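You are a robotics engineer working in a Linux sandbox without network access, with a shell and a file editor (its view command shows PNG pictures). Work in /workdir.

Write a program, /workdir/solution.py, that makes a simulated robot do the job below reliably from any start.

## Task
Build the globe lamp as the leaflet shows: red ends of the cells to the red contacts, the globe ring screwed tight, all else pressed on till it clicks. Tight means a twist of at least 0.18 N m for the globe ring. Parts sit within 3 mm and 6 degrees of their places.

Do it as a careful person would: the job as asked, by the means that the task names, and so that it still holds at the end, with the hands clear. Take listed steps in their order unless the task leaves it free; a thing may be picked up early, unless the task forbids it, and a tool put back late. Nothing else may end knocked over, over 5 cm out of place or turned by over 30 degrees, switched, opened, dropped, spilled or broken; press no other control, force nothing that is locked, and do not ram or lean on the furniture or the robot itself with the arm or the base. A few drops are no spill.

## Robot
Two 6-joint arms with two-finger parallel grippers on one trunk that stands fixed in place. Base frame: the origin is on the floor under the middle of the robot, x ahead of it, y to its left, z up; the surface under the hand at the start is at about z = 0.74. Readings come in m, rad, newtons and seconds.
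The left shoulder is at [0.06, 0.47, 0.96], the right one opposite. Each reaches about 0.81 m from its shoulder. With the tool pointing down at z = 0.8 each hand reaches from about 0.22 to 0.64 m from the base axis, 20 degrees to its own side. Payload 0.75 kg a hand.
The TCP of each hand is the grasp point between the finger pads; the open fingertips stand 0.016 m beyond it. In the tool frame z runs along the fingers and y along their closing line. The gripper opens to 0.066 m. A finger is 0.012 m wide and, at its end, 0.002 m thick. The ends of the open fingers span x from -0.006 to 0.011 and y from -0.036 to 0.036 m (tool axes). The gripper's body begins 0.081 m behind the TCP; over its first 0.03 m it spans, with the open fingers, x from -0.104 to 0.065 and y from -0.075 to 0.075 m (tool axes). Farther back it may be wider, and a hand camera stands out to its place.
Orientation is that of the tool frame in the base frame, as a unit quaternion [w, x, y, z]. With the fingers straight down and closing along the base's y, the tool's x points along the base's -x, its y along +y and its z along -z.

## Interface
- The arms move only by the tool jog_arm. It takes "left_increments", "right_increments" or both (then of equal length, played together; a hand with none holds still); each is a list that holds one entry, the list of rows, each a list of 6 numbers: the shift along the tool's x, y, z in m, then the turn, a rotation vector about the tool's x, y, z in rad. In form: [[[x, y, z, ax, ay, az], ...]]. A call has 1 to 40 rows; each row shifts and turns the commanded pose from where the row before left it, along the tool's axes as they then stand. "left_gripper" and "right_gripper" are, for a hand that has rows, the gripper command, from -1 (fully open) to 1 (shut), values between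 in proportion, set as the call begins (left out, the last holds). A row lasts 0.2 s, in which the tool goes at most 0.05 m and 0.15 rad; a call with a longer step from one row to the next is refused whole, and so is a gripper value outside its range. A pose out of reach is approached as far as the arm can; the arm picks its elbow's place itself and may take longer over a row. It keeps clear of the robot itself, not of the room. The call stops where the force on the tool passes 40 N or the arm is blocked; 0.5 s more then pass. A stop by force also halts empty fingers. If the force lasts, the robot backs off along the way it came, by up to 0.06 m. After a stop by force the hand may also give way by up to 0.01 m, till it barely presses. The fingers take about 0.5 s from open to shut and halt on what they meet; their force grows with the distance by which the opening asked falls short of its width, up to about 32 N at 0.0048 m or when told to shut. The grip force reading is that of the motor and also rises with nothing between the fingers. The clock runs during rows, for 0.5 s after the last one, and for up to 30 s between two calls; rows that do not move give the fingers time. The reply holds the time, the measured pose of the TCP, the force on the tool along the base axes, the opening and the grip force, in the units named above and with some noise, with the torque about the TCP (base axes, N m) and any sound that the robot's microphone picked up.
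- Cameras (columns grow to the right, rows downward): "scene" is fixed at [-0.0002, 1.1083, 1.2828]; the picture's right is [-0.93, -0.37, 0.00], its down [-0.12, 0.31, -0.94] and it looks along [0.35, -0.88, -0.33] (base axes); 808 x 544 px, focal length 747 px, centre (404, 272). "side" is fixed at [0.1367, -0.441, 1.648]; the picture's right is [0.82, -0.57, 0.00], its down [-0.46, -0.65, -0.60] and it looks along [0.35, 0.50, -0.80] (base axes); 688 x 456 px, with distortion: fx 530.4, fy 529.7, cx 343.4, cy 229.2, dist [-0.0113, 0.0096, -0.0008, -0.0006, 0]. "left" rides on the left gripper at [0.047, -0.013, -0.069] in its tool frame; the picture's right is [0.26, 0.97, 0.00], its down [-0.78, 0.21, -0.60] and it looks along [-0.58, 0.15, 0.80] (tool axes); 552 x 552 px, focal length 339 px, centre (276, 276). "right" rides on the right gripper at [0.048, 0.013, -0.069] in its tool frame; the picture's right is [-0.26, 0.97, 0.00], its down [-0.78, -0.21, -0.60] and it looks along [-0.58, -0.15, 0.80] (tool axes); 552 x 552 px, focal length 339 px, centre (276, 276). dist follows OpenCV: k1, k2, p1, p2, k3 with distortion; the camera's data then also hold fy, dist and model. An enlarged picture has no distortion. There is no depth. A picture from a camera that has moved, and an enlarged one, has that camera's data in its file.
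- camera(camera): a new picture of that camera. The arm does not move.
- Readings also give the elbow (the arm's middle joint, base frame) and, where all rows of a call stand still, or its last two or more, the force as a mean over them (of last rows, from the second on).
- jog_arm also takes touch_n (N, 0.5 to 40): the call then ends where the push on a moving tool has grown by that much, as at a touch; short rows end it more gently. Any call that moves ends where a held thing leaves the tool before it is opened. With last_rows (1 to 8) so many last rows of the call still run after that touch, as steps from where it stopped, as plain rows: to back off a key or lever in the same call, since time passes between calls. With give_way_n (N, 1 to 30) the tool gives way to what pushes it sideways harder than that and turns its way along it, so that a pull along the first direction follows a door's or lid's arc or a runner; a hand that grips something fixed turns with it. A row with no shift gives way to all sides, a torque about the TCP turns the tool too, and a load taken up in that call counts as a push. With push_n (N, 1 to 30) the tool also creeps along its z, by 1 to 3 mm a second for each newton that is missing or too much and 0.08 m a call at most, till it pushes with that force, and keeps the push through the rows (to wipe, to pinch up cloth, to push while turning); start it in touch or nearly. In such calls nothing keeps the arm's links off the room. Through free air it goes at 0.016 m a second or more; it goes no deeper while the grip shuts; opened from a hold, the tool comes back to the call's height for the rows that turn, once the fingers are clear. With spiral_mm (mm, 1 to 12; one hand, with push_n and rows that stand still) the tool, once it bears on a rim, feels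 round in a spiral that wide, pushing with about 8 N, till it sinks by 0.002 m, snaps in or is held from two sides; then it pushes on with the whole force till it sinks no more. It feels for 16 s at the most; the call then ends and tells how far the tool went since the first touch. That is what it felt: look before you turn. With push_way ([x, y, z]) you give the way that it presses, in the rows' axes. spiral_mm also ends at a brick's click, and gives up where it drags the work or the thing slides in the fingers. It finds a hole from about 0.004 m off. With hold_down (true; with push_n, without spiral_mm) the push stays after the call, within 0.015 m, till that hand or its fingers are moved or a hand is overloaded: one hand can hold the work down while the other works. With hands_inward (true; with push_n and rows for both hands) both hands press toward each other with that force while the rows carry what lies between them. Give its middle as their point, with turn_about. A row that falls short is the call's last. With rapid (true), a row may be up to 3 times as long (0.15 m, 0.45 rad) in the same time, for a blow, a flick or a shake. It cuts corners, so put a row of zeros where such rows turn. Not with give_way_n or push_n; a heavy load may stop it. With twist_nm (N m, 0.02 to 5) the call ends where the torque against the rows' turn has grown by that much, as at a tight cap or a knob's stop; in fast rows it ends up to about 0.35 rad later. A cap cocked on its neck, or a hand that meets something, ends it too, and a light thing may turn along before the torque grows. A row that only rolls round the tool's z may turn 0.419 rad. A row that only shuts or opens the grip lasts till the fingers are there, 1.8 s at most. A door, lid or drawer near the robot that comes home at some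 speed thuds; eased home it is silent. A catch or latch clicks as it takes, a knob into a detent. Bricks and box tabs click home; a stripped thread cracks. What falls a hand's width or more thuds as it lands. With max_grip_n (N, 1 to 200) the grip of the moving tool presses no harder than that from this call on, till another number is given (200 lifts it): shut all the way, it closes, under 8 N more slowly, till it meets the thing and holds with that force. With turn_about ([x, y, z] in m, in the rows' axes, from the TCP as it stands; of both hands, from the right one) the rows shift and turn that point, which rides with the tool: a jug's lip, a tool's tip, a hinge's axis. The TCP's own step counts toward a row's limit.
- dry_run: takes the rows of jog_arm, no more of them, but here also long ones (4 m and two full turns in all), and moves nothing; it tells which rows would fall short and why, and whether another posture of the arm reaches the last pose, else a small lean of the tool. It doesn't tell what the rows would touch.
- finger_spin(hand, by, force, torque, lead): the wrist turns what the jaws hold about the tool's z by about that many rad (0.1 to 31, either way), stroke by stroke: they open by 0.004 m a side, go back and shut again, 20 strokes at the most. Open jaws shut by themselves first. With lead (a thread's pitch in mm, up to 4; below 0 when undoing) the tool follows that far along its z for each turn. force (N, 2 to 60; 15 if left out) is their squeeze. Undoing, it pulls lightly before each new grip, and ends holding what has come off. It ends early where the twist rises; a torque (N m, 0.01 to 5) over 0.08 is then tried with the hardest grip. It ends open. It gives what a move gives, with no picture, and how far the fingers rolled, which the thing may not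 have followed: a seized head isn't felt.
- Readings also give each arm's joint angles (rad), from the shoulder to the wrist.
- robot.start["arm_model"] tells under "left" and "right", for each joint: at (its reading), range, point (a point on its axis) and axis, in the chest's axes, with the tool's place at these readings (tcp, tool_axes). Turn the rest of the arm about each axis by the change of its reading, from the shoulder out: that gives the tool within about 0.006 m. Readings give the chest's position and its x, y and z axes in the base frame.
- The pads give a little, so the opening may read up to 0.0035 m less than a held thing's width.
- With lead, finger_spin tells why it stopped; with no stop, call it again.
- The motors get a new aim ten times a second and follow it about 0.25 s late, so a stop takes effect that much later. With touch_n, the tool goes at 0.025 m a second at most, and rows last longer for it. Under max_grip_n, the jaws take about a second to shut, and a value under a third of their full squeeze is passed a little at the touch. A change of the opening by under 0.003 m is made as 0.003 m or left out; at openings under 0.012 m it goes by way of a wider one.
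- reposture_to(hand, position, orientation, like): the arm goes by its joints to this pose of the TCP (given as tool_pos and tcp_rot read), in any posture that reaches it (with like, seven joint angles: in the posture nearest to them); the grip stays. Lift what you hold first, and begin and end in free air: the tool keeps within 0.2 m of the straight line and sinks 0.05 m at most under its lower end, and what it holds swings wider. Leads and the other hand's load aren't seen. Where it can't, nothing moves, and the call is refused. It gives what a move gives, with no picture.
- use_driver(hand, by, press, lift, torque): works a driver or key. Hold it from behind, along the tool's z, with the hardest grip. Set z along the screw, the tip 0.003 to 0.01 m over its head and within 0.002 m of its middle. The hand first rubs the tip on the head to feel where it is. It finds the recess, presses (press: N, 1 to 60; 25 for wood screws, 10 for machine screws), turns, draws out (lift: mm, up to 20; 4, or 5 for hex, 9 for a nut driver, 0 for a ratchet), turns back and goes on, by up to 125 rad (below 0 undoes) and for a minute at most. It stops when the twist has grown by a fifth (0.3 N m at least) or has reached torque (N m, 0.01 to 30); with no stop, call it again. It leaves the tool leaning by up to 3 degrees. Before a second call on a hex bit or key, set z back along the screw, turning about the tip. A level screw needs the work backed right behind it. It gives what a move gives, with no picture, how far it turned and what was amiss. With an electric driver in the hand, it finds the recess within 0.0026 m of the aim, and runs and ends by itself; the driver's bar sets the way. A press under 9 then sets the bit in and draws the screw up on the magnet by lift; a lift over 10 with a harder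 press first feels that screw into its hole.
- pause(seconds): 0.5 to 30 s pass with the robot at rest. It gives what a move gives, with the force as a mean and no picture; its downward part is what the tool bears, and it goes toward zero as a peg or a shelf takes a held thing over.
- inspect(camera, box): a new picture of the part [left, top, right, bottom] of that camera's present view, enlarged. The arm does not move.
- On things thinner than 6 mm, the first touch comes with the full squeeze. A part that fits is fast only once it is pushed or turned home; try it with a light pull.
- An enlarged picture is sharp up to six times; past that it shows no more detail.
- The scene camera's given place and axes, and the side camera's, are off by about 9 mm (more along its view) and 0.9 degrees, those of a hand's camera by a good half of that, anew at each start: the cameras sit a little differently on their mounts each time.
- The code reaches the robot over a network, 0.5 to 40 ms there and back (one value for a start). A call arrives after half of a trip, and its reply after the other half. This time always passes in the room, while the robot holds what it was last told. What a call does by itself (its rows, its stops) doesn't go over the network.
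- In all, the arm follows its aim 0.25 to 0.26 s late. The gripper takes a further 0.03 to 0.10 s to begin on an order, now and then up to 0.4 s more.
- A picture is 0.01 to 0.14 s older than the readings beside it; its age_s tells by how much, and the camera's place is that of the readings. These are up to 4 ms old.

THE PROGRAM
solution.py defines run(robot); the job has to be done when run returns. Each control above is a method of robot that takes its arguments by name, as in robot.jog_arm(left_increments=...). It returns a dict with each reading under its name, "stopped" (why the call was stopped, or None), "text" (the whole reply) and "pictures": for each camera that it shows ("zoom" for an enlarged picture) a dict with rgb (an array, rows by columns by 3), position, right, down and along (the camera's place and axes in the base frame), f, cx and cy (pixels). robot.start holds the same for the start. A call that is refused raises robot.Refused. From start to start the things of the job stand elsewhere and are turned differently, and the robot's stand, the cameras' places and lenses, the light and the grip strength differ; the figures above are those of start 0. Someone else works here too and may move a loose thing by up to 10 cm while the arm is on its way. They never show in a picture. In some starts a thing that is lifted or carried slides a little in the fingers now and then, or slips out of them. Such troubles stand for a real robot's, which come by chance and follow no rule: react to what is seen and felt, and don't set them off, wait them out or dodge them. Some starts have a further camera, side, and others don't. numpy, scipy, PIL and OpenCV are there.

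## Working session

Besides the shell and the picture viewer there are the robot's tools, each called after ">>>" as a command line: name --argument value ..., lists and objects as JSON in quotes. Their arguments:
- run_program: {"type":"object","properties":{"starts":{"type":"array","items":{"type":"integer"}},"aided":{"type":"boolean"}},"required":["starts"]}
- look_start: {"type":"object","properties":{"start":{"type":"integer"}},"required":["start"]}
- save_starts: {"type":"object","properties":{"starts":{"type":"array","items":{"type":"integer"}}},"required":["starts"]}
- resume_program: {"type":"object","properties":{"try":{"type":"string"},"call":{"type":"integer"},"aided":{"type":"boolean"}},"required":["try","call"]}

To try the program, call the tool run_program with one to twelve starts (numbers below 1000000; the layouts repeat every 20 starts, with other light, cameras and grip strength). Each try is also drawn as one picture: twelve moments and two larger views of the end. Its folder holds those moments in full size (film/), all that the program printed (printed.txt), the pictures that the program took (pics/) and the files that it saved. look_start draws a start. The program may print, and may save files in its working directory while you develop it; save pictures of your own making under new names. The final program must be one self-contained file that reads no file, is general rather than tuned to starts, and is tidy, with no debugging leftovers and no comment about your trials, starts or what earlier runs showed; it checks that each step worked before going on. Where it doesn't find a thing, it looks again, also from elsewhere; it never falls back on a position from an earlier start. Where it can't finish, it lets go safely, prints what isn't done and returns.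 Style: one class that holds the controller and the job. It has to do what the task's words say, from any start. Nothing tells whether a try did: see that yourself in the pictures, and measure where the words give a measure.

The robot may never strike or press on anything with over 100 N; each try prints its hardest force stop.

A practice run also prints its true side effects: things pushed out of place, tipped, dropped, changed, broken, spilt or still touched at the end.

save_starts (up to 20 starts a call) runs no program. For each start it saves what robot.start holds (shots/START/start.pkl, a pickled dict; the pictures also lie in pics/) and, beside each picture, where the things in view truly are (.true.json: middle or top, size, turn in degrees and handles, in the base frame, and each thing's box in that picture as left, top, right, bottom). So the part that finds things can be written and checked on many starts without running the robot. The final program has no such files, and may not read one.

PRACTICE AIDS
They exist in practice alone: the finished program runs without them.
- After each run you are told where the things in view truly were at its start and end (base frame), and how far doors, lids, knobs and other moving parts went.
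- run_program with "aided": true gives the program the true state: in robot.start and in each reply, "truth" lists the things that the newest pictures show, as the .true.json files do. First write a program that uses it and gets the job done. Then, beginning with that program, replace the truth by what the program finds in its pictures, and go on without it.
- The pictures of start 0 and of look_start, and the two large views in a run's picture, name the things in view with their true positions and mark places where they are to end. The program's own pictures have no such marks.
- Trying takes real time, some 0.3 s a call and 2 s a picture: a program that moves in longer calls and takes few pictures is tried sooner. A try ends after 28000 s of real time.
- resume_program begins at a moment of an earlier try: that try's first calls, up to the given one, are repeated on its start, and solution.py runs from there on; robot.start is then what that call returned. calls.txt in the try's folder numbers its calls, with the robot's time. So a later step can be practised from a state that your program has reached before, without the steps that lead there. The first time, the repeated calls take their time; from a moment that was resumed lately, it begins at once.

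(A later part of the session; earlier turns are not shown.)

```bash
cd /workdir; cat src/e_plan.py src/f_find.py
```

```text
# ---------------------------------------------------------------- room for the hand, and ways to grip

PAD, TIP = np.array([3.6, 0, 11]) * MM, np.array([3.5, 0, 15.6]) * MM
FULL_OPENING = 66 * MM
GRID_CORNER, GRID_STEP, GRID_SHAPE = np.array([-0.1, -0.9]), 2 * MM, (600, 900)
STAND = (shape(block((0, 0, 48), (410, 1600, 96), BLACK)), flat(0, 0))
RELAY_COST = 1.5
SPARE = np.array([0.2, 0.1, 0.2, 0.4, 0.2, 0.35])


def lattice(*ranges):
    return np.stack(np.meshgrid(*(np.linspace(*r) for r in ranges)), -1).reshape(-1, len(ranges))


def finger_section(z):
    """A finger's back, front and outside at a tool z."""
    return [np.interp(-z / MM, (-15.6, 27, 81), row) * MM for row in ((-2, -17, -37), (9, 20, 32), (2.2, 20, 42))]


FINGER_POINTS = np.vstack([lattice((back, front, 3), (0, outside, 2), (z, z, 1))
                           for z in np.array([15.6, 9, 2, -6, -16, -27, -39, -58, -81]) * MM
                           for back, front, outside in [finger_section(z)]])
BODY_POINTS = np.vstack([lattice((-40, 40, 4), (-75, 75, 7), (-111, -81, 2)), lattice((42, 66, 2), (-24, 24, 3), (-85, -62, 2)),
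                         lattice((-112, -64, 3), (-25, 25, 3), (-140, -98, 2)),
                         lattice((-40, 40, 2), (-40, 40, 3), (-240, -150, 3))]) * MM


def fingers_at(opening):
    return np.vstack([(FINGER_POINTS + Y * opening / 2) * (1, side, 1) for side in (1, -1)])


def opening_for(width, play=14 * MM):
    return np.minimum(width + play, FULL_OPENING)


def letting_go(width):
    return opening_for(width, 8 * MM)


def placed(poses, points):
    """The points as each of the poses carries them."""
    return points @ np.swapaxes(poses[..., :3, :3], -1, -2) + poses[..., None, :3, 3]


def middle_of(mesh):
    return (mesh.points.min(0) + mesh.points.max(0)) / 2


def top_of(thing):
    return apply(thing.T, thing.mesh.points)[:, 2].max()


def cells_of(points):
    cells = np.round((np.asarray(points)[..., :2] - GRID_CORNER) / GRID_STEP).astype(int)
    return tuple(np.clip(cells[..., k], 0, GRID_SHAPE[k] - 1) for k in (0, 1))


def relief(scene):
    """The height of a scene and the robot's stand, on a grid over the table."""
    heights = np.full(GRID_SHAPE, TABLE, np.float32)
    faces = np.vstack([apply(T, mesh.points)[mesh.faces] for mesh, T in scene + [STAND]])
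    faces = faces[np.cross(faces[:, 1] - faces[:, 0], faces[:, 2] - faces[:, 0])[:, 2] > 1e-9]
    faces = faces[np.argsort(faces[..., 2].max(1))]
    for corners, top in zip(np.dstack(cells_of(faces)[::-1]).astype(np.int32), faces[..., 2].max(1)):
        cv2.fillConvexPoly(heights, corners, float(top))
    return heights


def room_in(scene):
    """A scene's relief, widened by each of some margins (mm)."""
    heights = relief(scene)
    return {margin: cv2.dilate(heights, cv2.getStructuringElement(cv2.MORPH_ELLIPSE, (margin + 1,) * 2))
            for margin in (0, 2, 10, 24)}


def headroom(heights, points):
    """How far sets of points stay above a relief."""
    return (points[..., 2] - heights[cells_of(points)]).min(-1)


def lean_of(tools):
    return np.arccos(np.clip(-tools[..., 2, 2], -1, 1))


def strain(arm, tools):
    """What it costs an arm to work at each tool pose; infinite where it can't."""
    (q, reach), (low, high) = postures(arm, tools), joint_limits(arm)
    spare = (np.minimum(q - low, high - q) / SPARE).min(-1)
    cost = (np.maximum(reach - 0.5, 0) / 0.08) ** 2 + 0.5 * (lean_of(tools) / 0.6) ** 2 + 0.02 * q[..., 5] ** 2
    return np.where((spare > 0.1) & (reach > 0.2), cost + 3 * np.maximum(1 - spare, 0) ** 2, np.inf)


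def crowding(tools, openings, room):
    """What it costs that the hand comes near other things; infinite where it would touch them."""
    cost = np.zeros(len(tools))
    for opening in np.unique(openings):
        mine = openings == opening
        fingers, body = placed(tools[mine], fingers_at(opening)), placed(tools[mine], BODY_POINTS)
        near = 0.3 * (headroom(room[10], fingers) < MM) + 0.3 * (headroom(room[24], body) < 15 * MM)
        cost[mine] = np.where((headroom(room[2], fingers) < MM) | (headroom(room[10], body) < 6 * MM), np.inf, near)
    return cost


def effort(arm, tools, openings, room):
    """The strain and crowding of each tool pose, with the forearm kept off the scene too."""
    cost = strain(arm, tools)
    able = np.isfinite(cost)
    wrist = backed(tools[able], arm.hand_length)[:, None, :3, 3]
    forearm = wrist + (arm.shoulder - wrist) * np.linspace(0.08, 0.4, 5)[:, None]
    cost[able] += np.where(headroom(room[24], forearm) < 0.05, np.inf, crowding(tools[able], openings[able], room))
    return cost


def lying(T):
    return abs(T[2, 2]) < 0.6


def circle(count):
    return np.arange(count) * 2 * np.pi / count


def spins(count):
    return np.array([pose(turn=Z * angle) for angle in circle(count)])


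def leaning_tools(closing, leans):
    """Tool poses at the origin for each closing axis and each lean about it."""
    y = np.repeat(closing, len(leans), 0)
    z = Rotation.from_rotvec(y * np.tile(leans, len(closing))[:, None]).apply(unit(y * y[:, 2:] - Z))
    tools = np.tile(np.eye(4), (len(y), 1, 1))
    tools[:, :3, :3] = np.dstack([np.cross(y, z), y, z])
    return tools


def closing_axes(way, T):
    if way == "round":
        first, count = (unit(np.cross(Z, T[:3, 2])), 48) if lying(T) else (T[:3, 1], 24)
        axes = Rotation.from_rotvec(np.outer(circle(count), T[:3, 2])).apply(first)
        return axes[np.abs(axes[:, 2]) < 0.55]
    return np.outer((1, -1), unit(T[:3, 2] * (1, 1, 0)) if way == "lengthwise" else T[:3, "xyz".index(way)])


def grasps(thing, T):
    """The ways to hold a thing at pose T: the tool's pose, the same in the thing's frame, the width and a cost.
    A lying thing's frame is rolled so that the fingers close along its y."""
    found = []
    for point, way, width, floor, short in PARTS[thing.kind].holds:
        tools = leaning_tools(closing_axes(way, T), np.radians(np.arange(-56, 57, 8)))
        tools[:, :3, 3] = apply(T, point) - tools[:, :3, :3] @ (PAD + Z * short)
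        floor = apply(T, thing.mesh.points)[:, 2].min() if lying(T) else T[2, 3] + floor
        lowest = placed(tools, fingers_at(opening_for(width)))[..., 2].min(1)
        shallow = np.maximum(floor + 1.6 * MM - lowest, 0) / -tools[:, 2, 2]
        tools = backed(tools, shallow)
        held = inv(T) @ tools
        x, y, z = np.moveaxis(placed(inv(held), thing.mesh.points), 2, 0)
        back, front, outside = finger_section(z)
        beside = (np.abs(y) > width / 2 + 1.5 * MM) & (np.abs(y) < opening_for(width) / 2 + outside)
        good = (shallow < 3.2 * MM) & ~(beside & (x > back - MM) & (x < front + MM) & (z < TIP[2]) & (z > -0.081)).any(1)
        if lying(T) and way == "round":
            held = np.array([pose(turn=Z * np.arctan(G[0, 1] / G[1, 1])) @ G for G in held])
        lever = tools[:, :3, 1] @ np.cross(T[:3, :3] @ (middle_of(thing.mesh) - point), Z)
        cost = 0.3 * bool(found) + 0.1 * shallow / MM + 2 * tools[:, 2, 1] ** 2 + (lever / 0.035) ** 2
        found.append([a[good] for a in (tools, held, np.full(len(good), width), cost)])
    return [np.concatenate(column) for column in zip(*found)]


def look_back(thing, tools):
    """How far each tool pose has to draw back for the fingertips to clear a thing."""
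    return (top_of(thing) + 0.036 - tools[..., 2, 3]) / -tools[..., 2, 2]


def picks(arms, thing, room):
    """For each arm, the grasps with which it can take a thing where it lies, or the one that holds it now."""
    for arm in arms:
        if arm.load is thing:
            return [SimpleNamespace(arm=arm, tools=thing.T @ arm.held[None], held=arm.held[None],
                                    widths=np.array([arm.width]), costs=np.zeros(1), slack=0.15)]
    tools, held, widths, costs = grasps(thing, thing.T)
    own = cv2.dilate(relief([(thing.mesh, thing.T)]), np.ones((5, 5), np.uint8))
    costs = np.where(headroom(own, placed(tools, BODY_POINTS)) < 6 * MM, np.inf, costs)
    found = []
    for arm in arms:
        cost = costs + effort(arm, tools, opening_for(widths), room)
        cost += 0.1 * effort(arm, backed(tools, look_back(thing, tools)), opening_for(widths), room)
        best = np.argsort(cost)[:min(np.isfinite(cost).sum(), 150)]
        found.append(SimpleNamespace(arm=arm, tools=tools[best], held=held[best], widths=widths[best],
                                     costs=cost[best], slack=0.0))
    return found


def cheapest_move(options, goals, room, lean=1.0, extra=0.0):
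    """The best arm, grasp and goal for carrying a thing to one of some poses, each with an extra cost."""
    best = SimpleNamespace(cost=np.inf)
    for option in options:
        tools = goals[:, None] @ option.held
        askew = np.maximum(lean_of(tools) - lean, np.abs(tools[..., 2, 1]) - 0.2) > option.slack
        fixed = np.where(askew, np.inf, option.costs + np.reshape(extra, (-1, 1)))
        rough = fixed + strain(option.arm, tools)
        i, j = np.unravel_index(np.argsort(rough, None)[:min(np.isfinite(rough).sum(), 1500)], rough.shape)
        if len(i):
            cost = fixed[i, j] + effort(option.arm, tools[i, j], letting_go(option.widths[j]), room)
            cost += 0.1 * strain(option.arm, raised(tools[i, j], 0.04))
            k = cost.argmin()
            if cost[k] < best.cost:
                best = SimpleNamespace(cost=cost[k], arm=option.arm, tool=option.tools[j[k]], held=option.held[j[k]],
                                       width=option.widths[j[k]], goal=goals[i[k]])
    return best


def free_spots(thing, rest, room):
    """Poses at which a thing could be put on the table, and the cost of their nearness to other things."""
    places = np.array([pose(place) for place in lattice((0.26, 0.61, 15), (-0.35, 0.35, 29), (0, 0, 1))])
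    spots = (places[:, None] @ spins(12) @ rest).reshape(-1, 4, 4)
    free = cv2.distanceTransform((room[0] < TABLE + MM).astype(np.uint8), cv2.DIST_L2, 5) * GRID_STEP
    box = lattice(*[(a, b, int((b - a) / 0.03) + 2) for a, b in zip(thing.mesh.points.min(0), thing.mesh.points.max(0))])
    clear = free[cells_of(placed(spots, box))].min(1)
    return spots[clear > 0.018], (np.maximum(0.06 - clear[clear > 0.018], 0) / 0.045) ** 2


def table_grasps(thing, rests, count):
    """Some of the grasps that the bare table allows, and for each rest which of them it allows."""
    bare, found = room_in([]), []
    for rest in rests:
        tools, held, widths, costs = grasps(thing, flat(0.6, 0, 0, 0) @ rest)
        good = np.flatnonzero(np.isfinite(crowding(tools, opening_for(widths), bare)) & (np.abs(tools[:, 2, 1]) < 0.1))
        found.append([a[np.random.default_rng(0).permutation(good)[:count]] for a in (held, widths, costs)])
    held, widths, costs = (np.concatenate(column) for column in zip(*found))
    tools = [flat(0.6, 0, 0, 0) @ rest @ held for rest in rests]
    allowed = [np.isfinite(crowding(t, opening_for(widths), bare)) & (np.abs(t[:, 2, 1]) < 0.1) & (lean_of(t) < 1) for t in tools]
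    return held, widths, costs, allowed


def relay_spots(arms, thing, seats, room):
    """Where a part could be put down to be gripped anew, and what it would cost from there to its seat."""
    spec = PARTS[thing.kind]
    rests = spec.rests if lying(thing.T) and not lying(spec.rests[0]) else spec.rests[:1]
    held, widths, costs, allowed = table_grasps(thing, rests, 90)
    ends = (seats[:, None] @ held).reshape(-1, 4, 4)
    onward = np.hstack([np.where(lean_of(ends) > spec.lean, np.inf, effort(arm, ends, np.tile(letting_go(widths), len(seats)), room))
                        .reshape(len(seats), -1).min(0) for arm in arms])
    spots, nearness = zip(*[free_spots(thing, rest, room) for rest in rests])
    strains = np.vstack([np.hstack([np.where(ok, strain(arm, some[:, None] @ held) + costs, np.inf) for arm in arms])
                         for some, ok in zip(spots, allowed)])
    for _ in range(3):
        values = (strains + onward).min(1) + np.concatenate(nearness) + RELAY_COST
        onward = np.minimum(onward, (strains + values[:, None]).min(0))
    best = np.argsort(values)[:1500]
    return np.concatenate(spots)[best], values[best]


def mounting_costs(arms, thing, options, bases):
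    """Roughly what it would cost to bring a part to its seat, for each of some poses of the base."""
    spec, bare = PARTS[thing.kind], room_in([(SHAPES["base"], flat(0.6, 0))])
    held, widths, costs, _ = table_grasps(thing, spec.rests[:1], 90)
    relay = RELAY_COST * (2.5 if thing.kind == "cell" else 1)
    total = np.full(len(bases), 30.0)
    for option in options + [SimpleNamespace(arm=arm, held=held, widths=widths, costs=costs + relay) for arm in arms]:
        tools = ((spec.seats[0] @ spins(spec.turns))[:, None] @ option.held).reshape(-1, 4, 4)
        cost = crowding(flat(0.6, 0) @ tools, np.tile(letting_go(option.widths), spec.turns), bare)
        cost += np.where(lean_of(tools) > spec.lean, np.inf, np.tile(option.costs, spec.turns))
        some = np.argsort(cost + np.random.default_rng(0).random(len(cost)))[:min(np.isfinite(cost).sum(), 40)]
        if len(some):
            total = np.minimum(total, (strain(option.arm, bases[:, None] @ tools[some]) + cost[some]).min(1))
    return total


def next_move(arms, thing, seat, room, relays=3):
    """How a part goes on: straight to its seat, or first to a spot where it can be gripped anew."""
    spec = PARTS[thing.kind]
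    options, seats = picks(arms, thing, room), seat @ spins(spec.turns)
    best = cheapest_move(options, seats, room, spec.lean)
    best.final = True
    if relays and best.cost > RELAY_COST + 0.5:
        spots, values = relay_spots(arms, thing, seats, room)
        for _ in range(relays ** 2):
            move = cheapest_move(options, spots, room, extra=values)
            if move.cost > best.cost - 0.4 or move.cost == np.inf:
                break
            there = SimpleNamespace(kind=thing.kind, mesh=thing.mesh, T=move.goal)
            apart = np.abs(spots - move.goal)[:, :3].max(1) @ (1, 1, 1, 25)
            extra = RELAY_COST + next_move(arms, there, seat, room, relays - 1).cost - values[apart.argmin()]
            values[apart < 1.3] += np.clip(extra, 0.1, 3)
            move.cost, move.final = move.cost + max(extra, 0), False
            best = min(best, move, key=lambda m: m.cost)
    return best


def base_move(arms, base, parts, room):
    """The move that takes the base to where the parts go on most easily, and what it would cost to leave it."""
    spots, nearness = free_spots(base, lies(), room(base))
    spots, cost = np.concatenate([spots, base.T[None]]), np.r_[3 * nearness, 1]
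    cost += (spots[:, 1, 3] / 0.25) ** 2
    for thing in parts:
        cost += mounting_costs(arms, thing, picks(arms, thing, room(thing)), spots)
    cost += 3 * np.min([strain(arm, ring_grip(arm, spots @ PARTS["ring"].seats[0])) for arm in arms], axis=0)
    best = np.argsort(cost[:-1])[:600]
    return cheapest_move(picks(arms, base, room(base)), spots[best], room(base), extra=cost[best]), cost[-1]


def ring_grip(arm, rings):
    """The upright tool poses that hold rings on their axis, with the wrist in the middle of its roll."""
    tools = np.zeros_like(rings)
    tools[..., 3] = rings[..., 3] + (0, 0, 20.5 * MM, 0)
    tools[..., :3, 0] = unit((arm.shoulder - rings[..., :3, 3]) * (1, 1, 0))
    tools[..., :3, 1], tools[..., :3, 2] = np.cross(-Z, tools[..., :3, 0]), -Z
    return tools


# ---------------------------------------------------------------- finding things on the table

# The bounds of each colour's three tones, in the palette's order.
BOUNDS = np.float32([((0.3, 0.62), (0.14, 0.4), (2, 3.1)), ((0.1, 0.7), (0.45, 9), (0, 9)),
                     ((-0.1, 0.34), (-0.07, 0.19), (0, 2.68)), ((-0.1, 0.3), (-0.07, 0.24), (2.68, 9)),
                     ((-9, 0.1), (-9, -0.07), (0, 9)), ((0.7, 9), (-9, 0.45), (0, 9)), ((-9, 0.05), (0.12, 9), (0, 9)),
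                     ((0.3, 0.6), (0.18, 0.42), (2.7, 9)), ((-0.1, 0.3), (-0.07, 0.45), (0, 9)),
                     ((-0.1, 0.7), (-0.07, 0.45), (0, 2.4))])
SEARCH_STEP = 3


def halved(view):
    """A view at half its size, free only where it looks down at the table."""
    small = SimpleNamespace(rgb=cv2.pyrDown(view.rgb), tones=cv2.pyrDown(view.tones), C=view.C, K=np.diag([0.5, 0.5, 1]) @ view.K)
    small.free = view.free[::2, ::2] & steep(small, 0.35)
    return small


def likeness(seen, colour):
    shares = [np.minimum(seen[..., k] - BOUNDS[colour, k, 0], BOUNDS[colour, k, 1] - seen[..., k]) / softness
              for k, softness in enumerate((0.08, 0.06, 0.25))]
    return np.clip(np.min(shares, axis=0) + 0.5, 0, 1)


def colour_maps(views, colour, heights, hiders=()):
    """For each height, a map of the share of the views that show a colour there."""
    shown = np.zeros((len(heights), *np.array(MAP_SHAPE) // SEARCH_STEP, 2), np.float32)
    for view in views:
        usable = (view.free & (silhouette(view, hiders) == 0)).astype(np.float32)
        both = cv2.merge([likeness(view.tones, colour) * usable, usable])
        for level, z in enumerate(heights):
            shown[level] += to_map(view, both, z, SEARCH_STEP)
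    return shown[..., 0] / (shown[..., 1] + 0.1)


def probes(mesh, rest, count=60):
    """Groups (colour, weight, points) of a resting shape; the last lies round it and must not show its colour."""
    corners, random = apply(rest, mesh.points)[mesh.faces], np.random.default_rng(0)
    normals = np.cross(corners[:, 1] - corners[:, 0], corners[:, 2] - corners[:, 0])
    area = np.linalg.norm(normals, axis=1) * (unit(normals)[:, 2] > -0.2)
    shares, groups = np.sqrt(np.bincount(mesh.colours, area)), []
    for colour in np.flatnonzero(shares):
        mine = area * (mesh.colours == colour)
        faces = corners[random.choice(len(area), count, p=mine / mine.sum())]
        groups.append((colour, shares[colour] / shares.sum(), (faces * random.dirichlet((1, 1, 1), count)[..., None]).sum(1)))
    rim = np.vstack([corners.reshape(-1, 3)[:, :2] + 8 * MM * rot(Z * k * np.pi / 4)[0, :2] for k in range(8)])
    rim = rim[np.tile(ConvexHull(rim).vertices, 2)]
    way = np.r_[0, np.cumsum(np.linalg.norm(np.diff(rim, axis=0), axis=1))]
    around = [np.interp(np.linspace(0, way[len(rim) // 2], count), way, rim[:, k]) for k in (0, 1)]
    return groups + [(shares.argmax(), -1, np.c_[np.transpose(around), np.full(count, corners[..., 2].min() + 6 * MM)])]


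def leaflet_probes():
    face = lattice((-0.205, 0.205, 42), (0.004, 0.008, 2), (TABLE + 0.005, TABLE + 0.005, 1))
    beside = lattice((-0.222, 0.222, 2), (0.005, 0.03, 6), (TABLE, TABLE, 1))
    beside[:, 2] += 1.7 * beside[:, 1]
    return [(WHITE, 1, face), (WHITE, -1, np.vstack([beside, face[::2] - (0, 0.012, 0.005)]))]


def sweep(views, wanted, yaws, known):
    """Slides and turns groups of probes over the whole table; gives the best score and that motion.
    Colours that the known scene may show don't count."""
    pad, groups = 80, []
    for colour, weight, points in wanted:
        heights, levels = np.unique(np.round(points[:, 2] / 0.005) * 0.005, return_inverse=True)
        hiders = [(mesh, T) for mesh, T in known if colour in mesh.colours or mesh is SHAPES["leaflet"]]
        maps = np.pad(colour_maps(views, colour, heights, hiders), ((0, 0), (pad, pad), (pad, pad)))
        groups.append((maps if weight > 0 else 1 - maps, abs(weight), levels, points))
    rows, cols = np.array(MAP_SHAPE) // SEARCH_STEP
    x, y = np.moveaxis(map_points(SEARCH_STEP)[:rows, :cols, :2], 2, 0)
    allowed, best = (x > 0.2) & (np.hypot((x - 0.3) / 0.58, y / 0.62) < 1), (-1, None)
    for yaw in yaws:
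        score = allowed.astype(np.float32)
        for maps, weight, levels, points in groups:
            total = np.zeros_like(score)
            for level, (i, j, _) in zip(levels, np.round(points @ rot(Z * yaw).T / (SEARCH_STEP * MAP_STEP)).astype(int) + pad):
                total += maps[level, i:i + rows, j:j + cols]
            score *= (total / len(points) + 0.01) ** np.float32(weight)
        k = score.argmax()
        if score.flat[k] > best[0]:
            best = score.flat[k], flat(x.flat[k], y.flat[k], yaw, 0)
    return best


def agreement(views, mesh, T, others):
    """The share of a shape's visible surface at which the pictures show its colours."""
    shares = []
    for view in views:
        pixels = np.clip(project(view, apply(T, mesh.points))[0], 0, np.array(view.rgb.shape[1::-1]) - 1)
        spots = lattice(*zip(pixels.min(0), pixels.max(0), (24, 24))).astype(int)
        colours, depth = first_hits(view, [(mesh, T)], spots)
        seen = (depth < first_hits(view, others, spots)[1]) & view.free[spots[:, 1], spots[:, 0]]
        shares += list(likeness(view.tones[spots[:, 1], spots[:, 0]], colours)[seen])
    return np.sum(shares) / (len(shares) + 3)


def loop_turned(views, T):
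    """The hat's pose, turned so that its loop lies where the pictures show no yellow."""
    turns = T @ spins(180)[np.r_[-45:45]]
    angle, darkness = np.linspace(0.4, np.pi - 0.4, 21), np.zeros(len(turns))
    wire = placed(turns, np.c_[9.2 * np.cos(angle), 0 * angle, 17.7 + 12.4 * np.sin(angle)] * MM)
    for view in views:
        blurred = cv2.GaussianBlur(view.tones[..., 1], (0, 0), max(view.K[0, 0] * MM / project(view, T[:3, 3])[1], 0.5))
        darkness -= cv2.remap(blurred, project(view, wire)[0].astype(np.float32), None, cv2.INTER_LINEAR).sum(1)
    return turns[darkness.argmax()]


def match(views, thing, spread, others, search=6):
    """Fits a thing to the views; gives its pose and how well its edges and colours agree with them."""
    T, share = fit(views, thing.mesh, thing.T, spread, others, search * MM)
    return T, np.sqrt(share * agreement(views, thing.mesh, T, others))


def nearest_views(views, point, count=5):
    """The views that show a point from nearest, clear of the fingers and the picture's edge."""
    def nearness(view):
        pixel, depth = project(view, point)
        inside = (pixel > 20).all() and (pixel < np.array(view.rgb.shape[1::-1]) - 20).all()
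        return (inside and view.free[int(pixel[1]), int(pixel[0])]) / depth
    return sorted((view for view in views if nearness(view) > 0), key=nearness)[-count:]


def locate(views, thing, rests, others):
    """Looks for a thing all over the table; gives its likeliest pose and how well that matches."""
    small, found = [halved(view) for view in views], []
    for rest in rests:
        score, motion = sweep(small, probes(thing.mesh, rest), circle(72 if thing.kind == "base" else 36), others)
        guess = SimpleNamespace(mesh=thing.mesh, T=motion @ rest)
        near = nearest_views(views, apply(guess.T, middle_of(thing.mesh)))
        guess.T, quality = match(near, guess, free_to([8, 8, 0.5], [1, 1, 10]), others)
        found.append((score * quality, guess.T, quality))
        if lying(rest):
            propped, quality = match(near, guess, free_to(4, [8, 8, 5]), others, 4)
            found.append((score * (quality - 0.04), propped, quality))
    return max(found, key=lambda entry: entry[0])[1:]
```

```bash
cd /workdir; cat src/b_calib.py src/c_mesh.py
```

```text
# ---------------------------------------------------------------- pictures
# A view holds a picture (rgb), its intrinsics (K), its camera pose (C), its arm and that arm's joints.

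MAP_CORNER, MAP_STEP, MAP_SHAPE = np.array([0.1, -0.75]), 1.0 * MM, (800, 1500)


def project(view, points):
    """Pixels and depths of points of the base frame."""
    local = (np.asarray(points) - view.C[:3, 3]) @ view.C[:3, :3]
    depth = local[..., 2]
    return local[..., :2] / np.maximum(depth, 1e-3)[..., None] * view.K[0, 0] + view.K[:2, 2], depth


def rays(view, pixels):
    local = (np.asarray(pixels, float) - view.K[:2, 2]) / view.K[0, 0]
    return local @ view.C[:3, :2].T + view.C[:3, 2]


def on_plane(view, pixels, z=TABLE):
    d = rays(view, pixels)
    return view.C[:3, 3] + d * (z - view.C[2, 3]) / d[..., 2:]


def map_points(step=1, z=TABLE):
    rows, cols = np.mgrid[:MAP_SHAPE[0]:step, :MAP_SHAPE[1]:step] * MAP_STEP
    return np.dstack([rows + MAP_CORNER[0], cols + MAP_CORNER[1], np.full(rows.shape, z)])


def map_to_picture(view, z=TABLE, step=1):
    """The homography from a map of the plane at height z (rows along x) to a view's picture."""
    x, y, height = np.r_[MAP_CORNER, z] - view.C[:3, 3]
    s = MAP_STEP * step
    return view.K @ view.C[:3, :3].T @ np.array([[0, s, x], [s, 0, y], [0, 0, height]])


def to_map(view, image, z=TABLE, step=1):
    """An image of the view's size as seen from straight above on the plane at height z."""
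    H = map_to_picture(view, z, step)
    shape = (MAP_SHAPE[0] // step, MAP_SHAPE[1] // step)
    out = cv2.warpPerspective(image, H, shape[::-1], flags=cv2.INTER_LINEAR | cv2.WARP_INVERSE_MAP)
    ahead = np.float32(H[2, 0] * np.arange(shape[1])) + np.float32(H[2, 1] * np.arange(shape[0]) + H[2, 2])[:, None] > 0.02
    return cv2.copyTo(out, ahead.view(np.uint8))


def steep(view, limit):
    """Which pixels look down within a limit (the cosine to the vertical)."""
    rows, cols = np.indices(view.rgb.shape[:2])
    return unit(rays(view, np.dstack([cols, rows])))[..., 2] < -limit


def table_colour(views):
    """The commonest lit colour straight under the cameras."""
    seen = np.vstack([v.rgb[:140:4, ::4].reshape(-1, 3) for v in views]).astype(float)
    return np.median(seen[seen.max(1) > 60], axis=0)


def table_mask(view, colour):
    ratio = np.log((cv2.GaussianBlur(view.rgb, (0, 0), 1.5) + 4.0) / (colour + 4))
    like = (np.ptp(ratio, axis=2) < 0.3) & (np.abs(ratio.mean(2)) < 0.8)
    closed = cv2.morphologyEx(like.astype(np.uint8), cv2.MORPH_CLOSE, np.ones((9, 9), np.uint8))
    return cv2.erode(closed, np.ones((7, 7), np.uint8)) & steep(view, 0.43)


def grain(view, mask):
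    """The table's grain on the map, and where it is valid."""
    valid = (to_map(view, mask.astype(np.float32)) > 0.99).astype(np.float32)
    grey = to_map(view, np.log(cv2.GaussianBlur(view.rgb.sum(2, dtype=np.float32), (0, 0), 0.7) + 30)) * valid
    fine, coarse = (cv2.GaussianBlur(grey, (0, 0), s) / (cv2.GaussianBlur(valid, (0, 0), s) + 1e-6) for s in (0.9, 8))
    return np.clip(128 + 950 * (fine - coarse) * valid, 0, 255).astype(np.uint8), valid.astype(np.uint8)


def map_pixels(view, spots):
    return cv2.perspectiveTransform(np.asarray(spots, float)[None], map_to_picture(view))[0]


def rough_matches(views, grains):
    """Pixel pairs of the same spots of the table, for camera poses that are still degrees off."""
    sift, matcher, found, pairs = cv2.SIFT_create(1200, contrastThreshold=0.02), cv2.BFMatcher(), [], []
    for image, valid in grains:
        keys = {k.pt: cv2.KeyPoint(*k.pt, k.size, 0, k.response, k.octave)
                for k in sift.detect(image, cv2.erode(valid, np.ones((11, 11), np.uint8)))}
        keys, descriptors = sift.compute(image, list(keys.values()))
        found.append((np.array([k.pt for k in keys]), descriptors))
    for i, (a, first) in enumerate(found):
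        for j, (b, second) in enumerate(found[:i]):
            if min(len(a), len(b)) < 20:
                continue
            good = np.array([(m.queryIdx, m.trainIdx) for m, other in matcher.knnMatch(first, second, 2)
                             if m.distance < 0.8 * other.distance
                             and np.abs(a[m.queryIdx] - b[m.trainIdx]).max() * MAP_STEP < 0.1])
            if len(good) >= 12:
                _, agree = cv2.findHomography(a[good[:, 0]], b[good[:, 1]], cv2.RANSAC, 1.5)
                good = good[agree[:, 0] > 0]
            if len(good) >= 12:
                pairs.append((i, j, map_pixels(views[i], a[good[:, 0]]), map_pixels(views[j], b[good[:, 1]])))
    return pairs


def fine_matches(views, grains):
    """Many exact pixel pairs, for camera poses that are nearly right."""
    inner = [cv2.erode(valid, np.ones((31, 31), np.uint8))[::16, ::16] > 0 for _, valid in grains]
    pairs = []
    for i in range(len(views)):
        for j in range(i):
            a = np.argwhere(inner[i] & inner[j])[:, ::-1].astype(np.float32) * 16
            if len(a) < 6:
                continue
            b, ok, error = cv2.calcOpticalFlowPyrLK(grains[i][0], grains[j][0], a, None, winSize=(29, 29), maxLevel=0)
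            good = (ok[:, 0] > 0) & (np.abs(a - b).max(1) < 4) & (error[:, 0] <= np.percentile(error, 85))
            if good.sum() >= 5:
                pairs.append((i, j, map_pixels(views[i], a[good]), map_pixels(views[j], b[good])))
    return pairs


def ground_shift(view, pixels):
    """Where pixels lie on the table, and how that moves with the camera."""
    points = on_plane(view, pixels)
    d = points - view.C[:3, 3]
    slide = np.concatenate([np.broadcast_to(np.eye(2), (len(d), 2, 2)), -d[:, :2, None] / d[:, 2:, None]], 2)
    return points[:, :2], np.concatenate([slide, np.cross(d[:, None], slide)], 2)


def adjust(arms, views, pairs, scales):
    """Finds the arms' errors and the views' poses that make the matches agree; gives the median miss."""
    count, size = 6 * len(views), len(ERROR_SPREAD)
    own = {arm.name: count + size * k + np.arange(size) for k, arm in enumerate(arms)}
    stray = 1 / np.repeat([0.3 * MM, 0.0012], 3)
    misses = [np.array([np.inf])]
    for scale in scales:
        H, g, misses = np.zeros((count + size * len(arms),) * 2), np.zeros(count + size * len(arms)), misses[:1]

        def add(index, J, residual):
            H[np.ix_(index, index)] += J.T @ J
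            g[index] += J.T @ residual

        for i, j, a, b in pairs:
            (first, Ja), (second, Jb) = ground_shift(views[i], a), ground_shift(views[j], b)
            residual, J = first - second, np.concatenate([Ja, -Jb], 2)
            heights = views[i].C[2, 3] + views[j].C[2, 3] - 2 * TABLE
            J[:, :, [2, 8]] -= residual[:, :, None] / heights
            misses.append(np.linalg.norm(residual, axis=1))
            spread = scale * heights / 0.5
            weight = np.sqrt(cauchy(misses[-1], spread)) / (2 * spread)
            add(np.r_[6 * i:6 * i + 6, 6 * j:6 * j + 6], (J * weight[:, None, None]).reshape(-1, 12),
                (residual * weight[:, None]).ravel())
        for i, view in enumerate(views):
            C, J = camera_model(view.arm, view.q)
            add(np.r_[6 * i:6 * i + 6, own[view.arm.name]], np.hstack([np.eye(6), -J]) * stray[:, None],
                gap(view.C, C) * stray)
        for arm in arms:
            add(own[arm.name], np.diag(1 / ERROR_SPREAD), arm.errors / ERROR_SPREAD)
        step = -np.linalg.solve(H, g)
        for i, view in enumerate(views):
            view.C = nudged(view.C, step[6 * i:6 * i + 6])
        for arm in arms:
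            arm.errors = arm.errors + step[own[arm.name]]
    return np.median(np.concatenate(misses))


def calibrate(arms, views):
    """Learns the arms' errors from the table's grain; gives the median miss of the matches."""
    colour = table_colour(views)
    masks = [table_mask(view, colour) for view in views]
    for match, scales in ((rough_matches, np.geomspace(30, 0.6, 10)), (fine_matches, np.geomspace(1, 0.35, 5))):
        pairs = match(views, [grain(view, mask) for view, mask in zip(views, masks)])
        miss = adjust(arms, views, pairs, scales * MM)
    return miss


# ---------------------------------------------------------------- shapes (sizes in mm)

WOOD, YELLOW, BLACK, WHITE, BLUE, RED, GREEN, PALE_WOOD, STEEL, DARK = range(10)
PALETTE = np.array([(115, 70, 45), (185, 135, 10), (36, 33, 31), (165, 160, 162), (35, 75, 130), (145, 20, 25),
                    (30, 72, 30), (140, 90, 52), (80, 72, 65), (24, 22, 22)], np.float32)


def lathe(profile, sides=40):
    """A solid of revolution about z; profile rows (radius, z, colour) run anticlockwise round its section."""
    profile = np.array(profile, float)
    angle = np.arange(sides) * 2 * np.pi / sides
    points = np.dstack([np.outer(profile[:, 0], np.cos(angle)), np.outer(profile[:, 0], np.sin(angle)),
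                        np.outer(profile[:, 1], np.ones(sides))]).reshape(-1, 3)
    a = np.arange(len(points))
    b = a - a % sides + (a + 1) % sides
    c, d = (a + sides) % len(points), (b + sides) % len(points)
    return points, np.vstack([np.c_[a, b, d], np.c_[a, d, c]]), np.tile(np.repeat(profile[:, 2], sides), 2)


def hull(points, colour):
    solid = ConvexHull(points)
    faces, corners = solid.simplices.copy(), solid.points[solid.simplices]
    inward = (np.cross(corners[:, 1] - corners[:, 0], corners[:, 2] - corners[:, 0]) * solid.equations[:, :3]).sum(1) < 0
    faces[inward] = faces[inward, ::-1]
    return solid.points, faces, np.full(len(faces), colour)


def block(centre, size, colour, radius=0.0):
    """A box whose edges are rounded by the radius."""
    signs = np.array([(x, y, z) for x in (-1, 1) for y in (-1, 1) for z in (-1, 1)])
    bulge = unit(np.abs(signs[1:] + 1)) * radius if radius else np.zeros((1, 3))
    return hull((signs[:, None] * (np.array(size) / 2 - radius + bulge)).reshape(-1, 3) + centre, colour)


def moved(solid, T):
    return (apply(T, solid[0]),) + solid[1:]


def shape(*solids):
    """A mesh in metres, with each edge's two ends and two faces."""
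    offsets = np.cumsum([0] + [len(solid[0]) for solid in solids])
    points = np.vstack([solid[0] for solid in solids]) * MM
    faces = np.vstack([solid[1] + offset for solid, offset in zip(solids, offsets)])
    ends = np.sort(np.dstack([faces, np.roll(faces, 1, 1)]).reshape(-1, 2), axis=1)
    order = np.lexsort(ends.T).reshape(-1, 2)
    return SimpleNamespace(points=points, faces=faces, colours=np.concatenate([s[2] for s in solids]).astype(int),
                           ends=ends[order[:, 0]], sides=order // 3)


def joined(first, second, T):
    """One shape made of two, the second at pose T in the first one's frame."""
    return shape((first.points / MM, first.faces, first.colours),
                 (apply(T, second.points) / MM, second.faces, second.colours))


def finger_solids(side):
    blade = [(-2, 0, 15.6), (9, 0, 15.6), (-2, 2.2, 15.6), (9, 2.2, 15.6), (-17, 4, -27), (-17, 14, -27),
             (21, 5, -39), (22.5, 25, -39)]
    root = [(-17, 4, -27), (-17, 14, -27), (-37, 9, -81), (-37, 42, -81), (21, 5, -37), (22, 30, -37),
            (28, 5, -46), (28, 42, -46), (32, 9, -81), (32, 42, -81)]
    return [hull(np.array(points) * (1, side, 1), DARK) for points in (blade, root)]


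FINGERS = {side: shape(*finger_solids(side)) for side in (1, -1)}


# ---------------------------------------------------------------- fitting shapes to pictures
# A scene is a list of (shape, pose).

def tones(rgb):
    """Two colour ratios and a brightness, on a log scale."""
    r, g, b = np.moveaxis(np.log(np.asarray(rgb, np.float32) + 14), -1, 0)
    return np.stack([r - g, 0.7 * (g - b), 0.2 * (r + g + b)], -1)


def tints(rgb):
    """Two colour differences and a brightness; unlike the tones, they leave blurred edges in place."""
    return np.asarray(rgb, np.float32) @ np.float32([(1, 0, 0.2), (-1, 0.7, 0.2), (0, -0.7, 0.2)])


TONES = tones(PALETTE)


def fingers_of(view):
    tool = view.C @ inv(camera_mount(view.arm))
    return [(FINGERS[side], tool @ pose(Y * side * view.opening / 2)) for side in (1, -1)]


def drawn(view, mesh, T):
    """A shape's pixels and depths, and which of its faces look at the camera."""
    pixels, depth = project(view, apply(T, mesh.points))
    a, b, c = pixels[mesh.faces].transpose(1, 0, 2)
    area = (b - a)[:, 0] * (c - a)[:, 1] - (b - a)[:, 1] * (c - a)[:, 0]
    return pixels, depth, area < -1e-6


def silhouette(view, scene):
    mask = np.zeros(view.rgb.shape[:2], np.uint8)
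    for mesh, T in scene:
        pixels, depth, front = drawn(view, mesh, T)
        for face in mesh.faces[front & (depth[mesh.faces].max(1) > 0.002)]:
            cv2.fillConvexPoly(mask, np.round(pixels[face]).astype(np.int32), 1)
    return mask


def clear_of(view, scene):
    return cv2.dilate(silhouette(view, scene), np.ones((9, 9), np.uint8)) == 0


def first_hits(view, scene, spots):
    """The colour and depth that the scene shows at each pixel; the table lies behind it all."""
    colours, nearness = np.full(len(spots), WOOD), np.full(len(spots), 1e-3)
    spots = np.c_[spots, np.ones(len(spots))]
    for mesh, T in scene:
        pixels, depth, front = drawn(view, mesh, T)
        corners = pixels[mesh.faces]
        front &= (depth[mesh.faces].min(1) > 0.002) & (corners.max(1) > spots[:, :2].min(0)).all(1)
        front &= (corners.min(1) < spots[:, :2].max(0)).all(1)
        if front.any():
            share = spots @ inv(np.dstack([corners[front], np.ones((front.sum(), 3))]))
            near = (share / depth[mesh.faces[front]][:, None]).sum(2) * (share.min(2) > -1e-6)
            closer = near.max(0) > nearness
            colours[closer] = mesh.colours[front][near.argmax(0)][closer]
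            nearness = np.maximum(nearness, near.max(0))
    return colours, 1 / nearness


def outline(view, mesh, T, others, count=260):
    """Points on a shape's visible colour edges, with their normals in the picture and the colours on both sides."""
    pixels, depth, front = drawn(view, mesh, T)
    facing, colours = front[mesh.sides], mesh.colours[mesh.sides]
    edges = mesh.ends[(facing[:, 0] != facing[:, 1]) | (facing[:, 0] & (colours[:, 0] != colours[:, 1]))]
    edges = edges[depth[edges].min(1) > 0.015]
    along = pixels[edges[:, 1]] - pixels[edges[:, 0]]
    length = np.r_[0, np.cumsum(np.linalg.norm(along, axis=1) + 1e-9)]
    index = np.interp(np.arange(0.5, length[-1], max(2.5, length[-1] / count / 2)), length, np.arange(len(length)))
    part, index = (index % 1)[:, None], index.astype(int)
    points = mesh.points[edges[index, 0]] * (1 - part) + mesh.points[edges[index, 1]] * part
    normals = unit(along[index])[:, ::-1] * (1, -1)
    spots, depth = project(view, apply(T, points))
    keep = (spots > 4).all(1) & (spots < np.array(view.rgb.shape[1::-1]) - 5).all(1)
    points, normals, spots, depth = points[keep], normals[keep], spots[keep], depth[keep]
    if not len(points):
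        return points, normals, points
    probes = np.vstack([spots + shift * normals for shift in (-1.6, 0, 1.6)])
    colours, nearest = (x.reshape(3, -1) for x in first_hits(view, [(mesh, T)] + list(others), probes))
    keep = (nearest[1] > depth - 1.5 * MM) & (np.linalg.norm(TONES[colours[2]] - TONES[colours[0]], axis=1) > 0.1)
    keep &= view.free[spots[:, 1].astype(int), spots[:, 0].astype(int)]
    return points[keep], normals[keep], colours[::2, keep]


def edge_strengths(image, spots, normals, steps, offsets):
    """How much of the expected colour step the picture shows at each offset along each normal."""
    total = 0
    for sideways in (-1, 0, 1):
        line = (spots + sideways * normals[:, ::-1] * (1, -1))[:, None] + normals[:, None] * offsets[:, None]
        after, before = (cv2.remap(image, (line + s * normals[:, None]).astype(np.float32), None,
                                   cv2.INTER_LINEAR, borderMode=cv2.BORDER_REPLICATE) for s in (1, -1))
        total = total + ((after - before) * steps[:, None]).sum(2) / 3
    return np.maximum(total / (steps ** 2).sum(1)[:, None], 0)


def edge_terms(view, T, contour, blur):
    """For each outline point the way to the picture's edge (px), its weight, and its derivative by T."""
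    points, normals, (behind, ahead) = contour
    image, palette = (view.tones, TONES) if blur > 2 else (view.tints, tints(PALETTE))
    world = apply(T, points)
    spots, depth = project(view, world)
    offsets = np.arange(-3 * blur - 2, 3 * blur + 2.1, 0.5)
    strength = edge_strengths(image, spots, normals, palette[ahead] - palette[behind], offsets)
    before, middle, after = strength[:, :-2], strength[:, 1:-1], strength[:, 2:]
    peak = offsets[1:-1] + 0.25 * (before - after) / np.minimum(before - 2 * middle + after, -1e-6)
    vote = ((middle > before) & (middle >= after)) * np.minimum(middle / 0.35, 1) ** 2 * middle ** 0.5
    vote = vote * np.exp(-0.5 * (peak / blur) ** 2)
    slope = normals @ view.C[:3, :2].T * view.K[0, 0] - ((spots - view.K[:2, 2]) * normals).sum(1)[:, None] * view.C[:3, 2]
    slope /= depth[:, None]
    return ((vote * peak).sum(1) / (vote.sum(1) + 1e-9), vote.sum(1) / (vote.sum(1) + 0.08),
            np.c_[slope, np.cross(world - T[:3, 3], slope)])


def fit(views, mesh, T, spread, others=(), search=6 * MM):
    """Moves a shape from pose T onto its edges in the views. The spread says how far it may go, as a
    6 x 6 factor of the covariance of its twist. Gives the pose and the share of the outline that was found."""
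    guess, prior = T, inv(spread @ spread.T)
    sizes = [view.K[0, 0] / max(project(view, T[:3, 3])[1], 0.07) for view in views]
    found = np.zeros(0)
    for blur in np.geomspace(search, 0.2 * MM, 5):
        contours = [outline(view, mesh, T, others) for view in views]
        for _ in range(4):
            H, g, found = prior.copy(), prior @ gap(guess, T), np.zeros(0)
            for view, contour, size in zip(views, contours, sizes):
                if len(contour[0]) >= 10:
                    pixels = max(blur * size, 0.9)
                    way, weight, J = edge_terms(view, T, contour, pixels)
                    found = np.r_[found, weight > 0.5]
                    weight = weight * min(1, 60 / len(way)) / pixels ** 2
                    H, g = H + (J.T * weight) @ J, g + (J.T * weight) @ way
            T = nudged(T, np.linalg.solve(H, g))
    return T, found.mean() if len(found) >= 25 else 0.0


def free_to(shift, turn, axes=np.eye(3)):
    """A spread for fit: shifts (mm) along and turns (degrees) about the given axes."""
    return np.kron(np.eye(2), axes) * np.r_[np.ones(3) * shift * MM, np.radians(np.ones(3) * turn)]


def prepare(view):
    """Adds a view's colour tones, balanced on the table's colour, and where the fingers leave it free."""
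    balanced = cv2.GaussianBlur(view.rgb, (0, 0), 0.6) * (PALETTE[WOOD] / view.arm.table_colour)
    view.tones, view.tints = tones(balanced), tints(balanced)
    view.free = clear_of(view, fingers_of(view))
    return view
```

```bash
cd /workdir; grep -v "s8 q" runs/025_start28/log.txt | sed -n '150,330p' | cut -c1-170
```

```text
[191 634]      match ring pic [88] s2 q 0.75 col 0.77 [ 0.4 -0.5 -1.6] [0.3 0.5 0. ]
[191 634]    ring height 34.2 base [334.1  30.7   0.9] tilt 0.2 yaw -88.0
[194 650]      match ring pic [89] s2 q 0.86 col 0.77 [ 0.3 -0.5  0.3] [0.8 0.5 0. ]
[194 650]    ring height 34.4 base [334.6  30.6   0.7] tilt 0.2 yaw -88.0
[195 653]    settle 0 [-0.2 -0.  -0.1] [0.  0.1 0.1]
[196 654]    shut left tool [333.   80.   55.3] F [-0.7  0.7 10.1] open 57.7
[196 654]    bear 18 left tool [333.   80.   55.3] F [-0.7  0.7 10.1] open 57.7
[197 655]        . left tool [333.   80.   55.4] F [ 0.1 -1.2 14.3] open 57.7 twist 0.01 q7 2.66
[198 656]        . left tool [333.   79.9  55.4] F [-1.6  1.2 16.8] open 57.7 twist 0.06 q7 2.66
[199 657]        . left tool [333.   80.   55.4] F [ 3.1 -3.1 16.3] open 57.7 twist -0.01 q7 2.66
[200 658]        . left tool [333.   80.   55.4] F [-0.3  2.4 18.1] open 57.7 twist 0.07 q7 2.66
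[201 667]        . left tool [332.4  79.8  52.2] F [-0.9  1.4 19.1] open 57.7 twist 0.12 q7 -2.65
[205 671]      match ring pic [90] s2 q 0.76 col 0.79 [ 0.4 -0.5 -1.8] [ 0.3  0.3 -0. ]
[205 671]    ring height 32.5 base [334.2  30.8   1.3] tilt 0.2 yaw -88.0
[208 687]      match ring pic [91] s2 q 0.85 col 0.77 [ 0.3 -0.6  0.3] [1.  0.3 0. ]
[208 687]    ring height 32.7 base [334.8  30.8   0.8] tilt 0.2 yaw -88.0
[212 693]    settle 3 [0.4 0.3 0.3] [-0.  -0.1  0.3]
[213 694]    shut left tool [333.4  80.5  54.5] F [  9.1 -12.9  -1.1] open 56.8
[213 694]    bear 18 left tool [333.4  80.5  54.5] F [  9.1 -12.9  -1.1] open 56.8
[214 695]        . left tool [333.4  80.4  54.3] F [ 12.5 -14.4  -0.1] open 56.8 twist 0.02 q7 2.67
[215 696]        . left tool [333.4  80.5  54.3] F [ 4.5 -3.7 -0.5] open 56.8 twist -0.04 q7 2.67
[216 697]        . left tool [333.4  80.4  54.4] F [ 10.9 -14.7   4.8] open 56.8 twist -0.01 q7 2.67
[217 698]        . left tool [333.3  80.4  54.4] F [ 11.2 -14.    9.2] open 56.8 twist -0.08 q7 2.67
[218 699]        . left tool [333.2  80.5  54.3] F [ 10.9 -11.2  12.5] open 56.8 twist -0.03 q7 2.67
[219 700]        . left tool [333.2  80.6  54.3] F [  8.1 -10.5  12.3] open 56.8 twist 0.04 q7 2.67
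[220 701]        . left tool [333.1  80.5  54.3] F [ 8.  -8.2 16.5] open 56.8 twist 0.00 q7 2.67
[221 702]        . left tool [333.2  80.5  54.3] F [ 3.4 -2.  18. ] open 56.8 twist 0.08 q7 2.67
[222 710]        . left tool [331.7  80.7  51.6] F [ 7.6 -9.7 23.9] open 56.8 twist 0.11 q7 -2.64
[226 714]    crept [-0.4  0.2  0. ]
[226 714]      match ring pic [92] s2 q 0.77 col 0.78 [ 0.4 -0.3 -1.8] [0.2 0.3 0.1]
[226 714]    ring height 30.7 base [333.8  31.5   1.1] tilt 0.2 yaw -87.6
[229 730]      match ring pic [93] s2 q 0.84 col 0.79 [ 0.2 -0.3  0.3] [0.8 0.2 0. ]
[229 730]    ring height 30.9 base [334.3  31.2   0.8] tilt 0.2 yaw -87.8
[231 734]    settle 1 [-0.5  0.3 -1.3] [-0.  -0.1  0.2]
[232 736]    shut left tool [332.8  81.   52.4] F [ 6.  -8.  -0.3] open 57.7
[232 736]    bear 18 left tool [332.8  81.   52.4] F [ 6.  -8.  -0.3] open 57.7
[233 736]        . left tool [332.7  81.   52.3] F [ 6.7 -8.3  0.4] open 57.7 twist 0.01 q7 2.67
[234 737]        . left tool [332.7  81.   52.3] F [ 5.6 -5.8 -1.2] open 57.7 twist -0.06 q7 2.67
[235 738]        . left tool [332.6  81.   52.3] F [ 11.2 -16.    5.1] open 57.7 twist -0.02 q7 2.67
[236 739]        . left tool [332.7  81.1  52.3] F [ 7.8 -8.7  7.2] open 57.7 twist 0.03 q7 2.67
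[237 740]        . left tool [332.6  81.2  52.2] F [  9.5 -12.5  10.9] open 57.7 twist -0.05 q7 2.67
[238 741]        . left tool [332.6  81.2  52.2] F [ 10.6 -13.8  15.2] open 57.7 twist 0.01 q7 2.67
[239 742]        . left tool [332.5  81.2  52.2] F [ 8.  -9.1 17. ] open 57.7 twist -0.04 q7 2.67
[240 743]        . left tool [332.5  81.1  52. ] F [ 11.2 -12.4  19.4] open 57.7 twist 0.04 q7 2.67
[241 743]    ** jog_arm {'stopped in row 25 (left hand)': 'the torque grew by the amount asked; the commanded pose is now the measured one'}
[241 749]        . left tool [332.2  83.8  47. ] F [-3.4  5.6 -0.7] open 56.8 twist -0.39 q7 -0.55
[241 749]    bear 18 left tool [332.2  83.8  47. ] F [-3.4  5.6 -0.7] open 56.8
[242 750]        . left tool [332.3  83.6  47. ] F [2.2 0.  3.7] open 56.8 twist -0.40 q7 -0.54
[243 750]        . left tool [332.3  83.6  47. ] F [ 2.7 -1.3  7.6] open 56.8 twist -0.38 q7 -0.54
[244 751]        . left tool [332.2  83.8  46.9] F [ 1.4 -0.2 11.1] open 56.8 twist -0.37 q7 -0.54
[245 752]        . left tool [332.2  83.8  46.9] F [ 4.5 -4.4 15.5] open 56.8 twist -0.38 q7 -0.53
[246 753]        . left tool [332.2  83.8  46.8] F [-0.9  2.  16.4] open 56.8 twist -0.22 q7 -0.54
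[247 754]        . left tool [332.1  83.7  46.8] F [-1.2  2.  19.6] open 56.8 twist -0.20 q7 -0.54
[248 755]        . left tool [332.1  83.7  46.8] F [-1.7  4.5 17.1] open 56.8 twist -0.15 q7 -0.53
[249 756]        . left tool [332.1  83.7  46.8] F [ 0.6  0.7 17.6] open 56.8 twist 0.06 q7 -0.53
[250 756]        . left tool [332.1  83.7  46.8] F [ 0.1  0.2 17.9] open 56.8 twist 0.32 q7 -0.54
[251 757]        . left tool [332.   83.8  46.7] F [ 0.9 -0.2 18.2] open 56.8 twist 0.43 q7 -0.54
[252 758]        . left tool [332.   83.9  46.6] F [ 0.9 -0.1 17.5] open 56.8 twist 0.45 q7 -0.55
[253 759]        . left tool [332.   83.9  46.6] F [ 0.2 -0.1 17. ] open 56.8 twist 0.40 q7 -0.55
[257 762]      match ring pic [94] s2 q 0.72 col 0.69 [ 0.  -0.  -0.7] [-0.3  0.1  0. ]
[257 762]    ring height 30.0 base [334.6  34.1   0.9] tilt 0.2 yaw -86.1
[259 767] ========== mount ('hat',) checkpoint 259
[259 767] PICK hat left cost 0.3 w 54 lean 0>0 [547.  322.5   0.3] tilt 0.1 yaw 19.1 -> [330.9  84.3 109.4] tilt 0.2 yaw -86.1
[262 773]      match hat pic [95] s6 q 0.94 col 0.94 [ 0.9 -0.3 -0.7] [-0.  -0.   3.3]
[264 775]      match hat pic [96] s2 q 0.94 col 0.94 [-0.  -0.1  0.8] [ 0.  -0.   2.1]
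[270 782]    settle 4 [ 0.2 -0.1 -0.5] [0.3 0.3 0.1]
[271 784]    shut left tool [550.  323.2  18. ] F [-10.9   3.1   3.8] open 53.1
[273 785]    crept [-0.2  0.1  0.4]
[273 785]      match hat pic [97] s2 q 0.91 col 0.95 [-0.8 -0.7  0.6] [-0.8 -0.  -0.3]
[273 785] INSERT hat left cost 0.3 w 54 lean 0>1 [549.3 321.7  34.3] tilt 0.5 yaw 22.3 -> [330.9  84.3 109.4] tilt 0.2 yaw -86.1
[275 792]      match hat pic [98] s2 q 0.90 col 0.96 [ 0.   0.  -0.3] [ 0.5  0.3 -2.3]
[275 792]      match base pic [98] s6 q 0.70 col 0.71 [-0.3 -0.1 -0.6] [-0.   0.   0.1]
[278 797]      match hat pic [99] s2 q 0.92 col 0.96 [-0.   0.   0.1] [ 0.1 -0.2 -2. ]
[278 797]      match base pic [99] s2 q 0.76 col 0.74 [-0.1  0.3 -0.3] [-0.  0. -0.]
[279 801]    settle 1 [-0.1  0.  -0.9] [0. 0. 0.]
[279 801]    bear 33 left tool [331.   81.6 135.9] F [ 11.5 -16.7  -2. ] open 52.9 [-0.1  0.  10.1] [0. 0. 0.]
[280 802]        . left tool [330.7  82.  131.7] F [ 1.1 -1.6  4.1] open 52.9 twist 0.04 q7 -0.44 [-0.4  0.5  5.9] [0.2 0.2 0.3]
[281 802]        . left tool [331.1  81.6 129.2] F [ 1.9 -3.9  5.2] open 52.9 twist -0.00 q7 -0.44 [-0.1  0.   3.4] [0.1 0.1 0.3]
[282 803]        . left tool [331.2  81.4 127.8] F [-0.6 -0.3  6.9] open 52.9 twist 0.01 q7 -0.44 [ 0.  -0.1  2. ] [0.2 0.2 0.1]
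[283 804]        . left tool [331.8  80.9 127.3] F [ 2.3 -4.3 11.1] open 52.9 twist 0.02 q7 -0.44 [ 0.7 -0.7  1.5] [-0.1 -0.   0.2]
[284 804]    ** jog_arm {'heard': 'snap'}
[284 805]        . left tool [331.1  82.1 126.9] F [-4.1  6.1  3.9] open 52.9 twist 0.09 q7 -0.43 [-0.1  0.6  1.1] [0.3 0.3 0.5]
[285 806]        . left tool [331.   81.8 126.8] F [ 3.9 -6.2 10.7] open 52.9 twist -0.03 q7 -0.43 [-0.1  0.3  1. ] [0.3 0.2 0.7]
[290 811]    crept [-0.1  0.2  0.4]
[290 811]      match base pic [100] s3 q 0.76 col 0.69 [ 0.6  1.3 -0.1] [-0.  -0.   0.6]
[290 811]      match hat pic [100] s3 q 0.94 col 0.96 [-0.1  0.   1.1] [-1.2  0.4  1. ]
```

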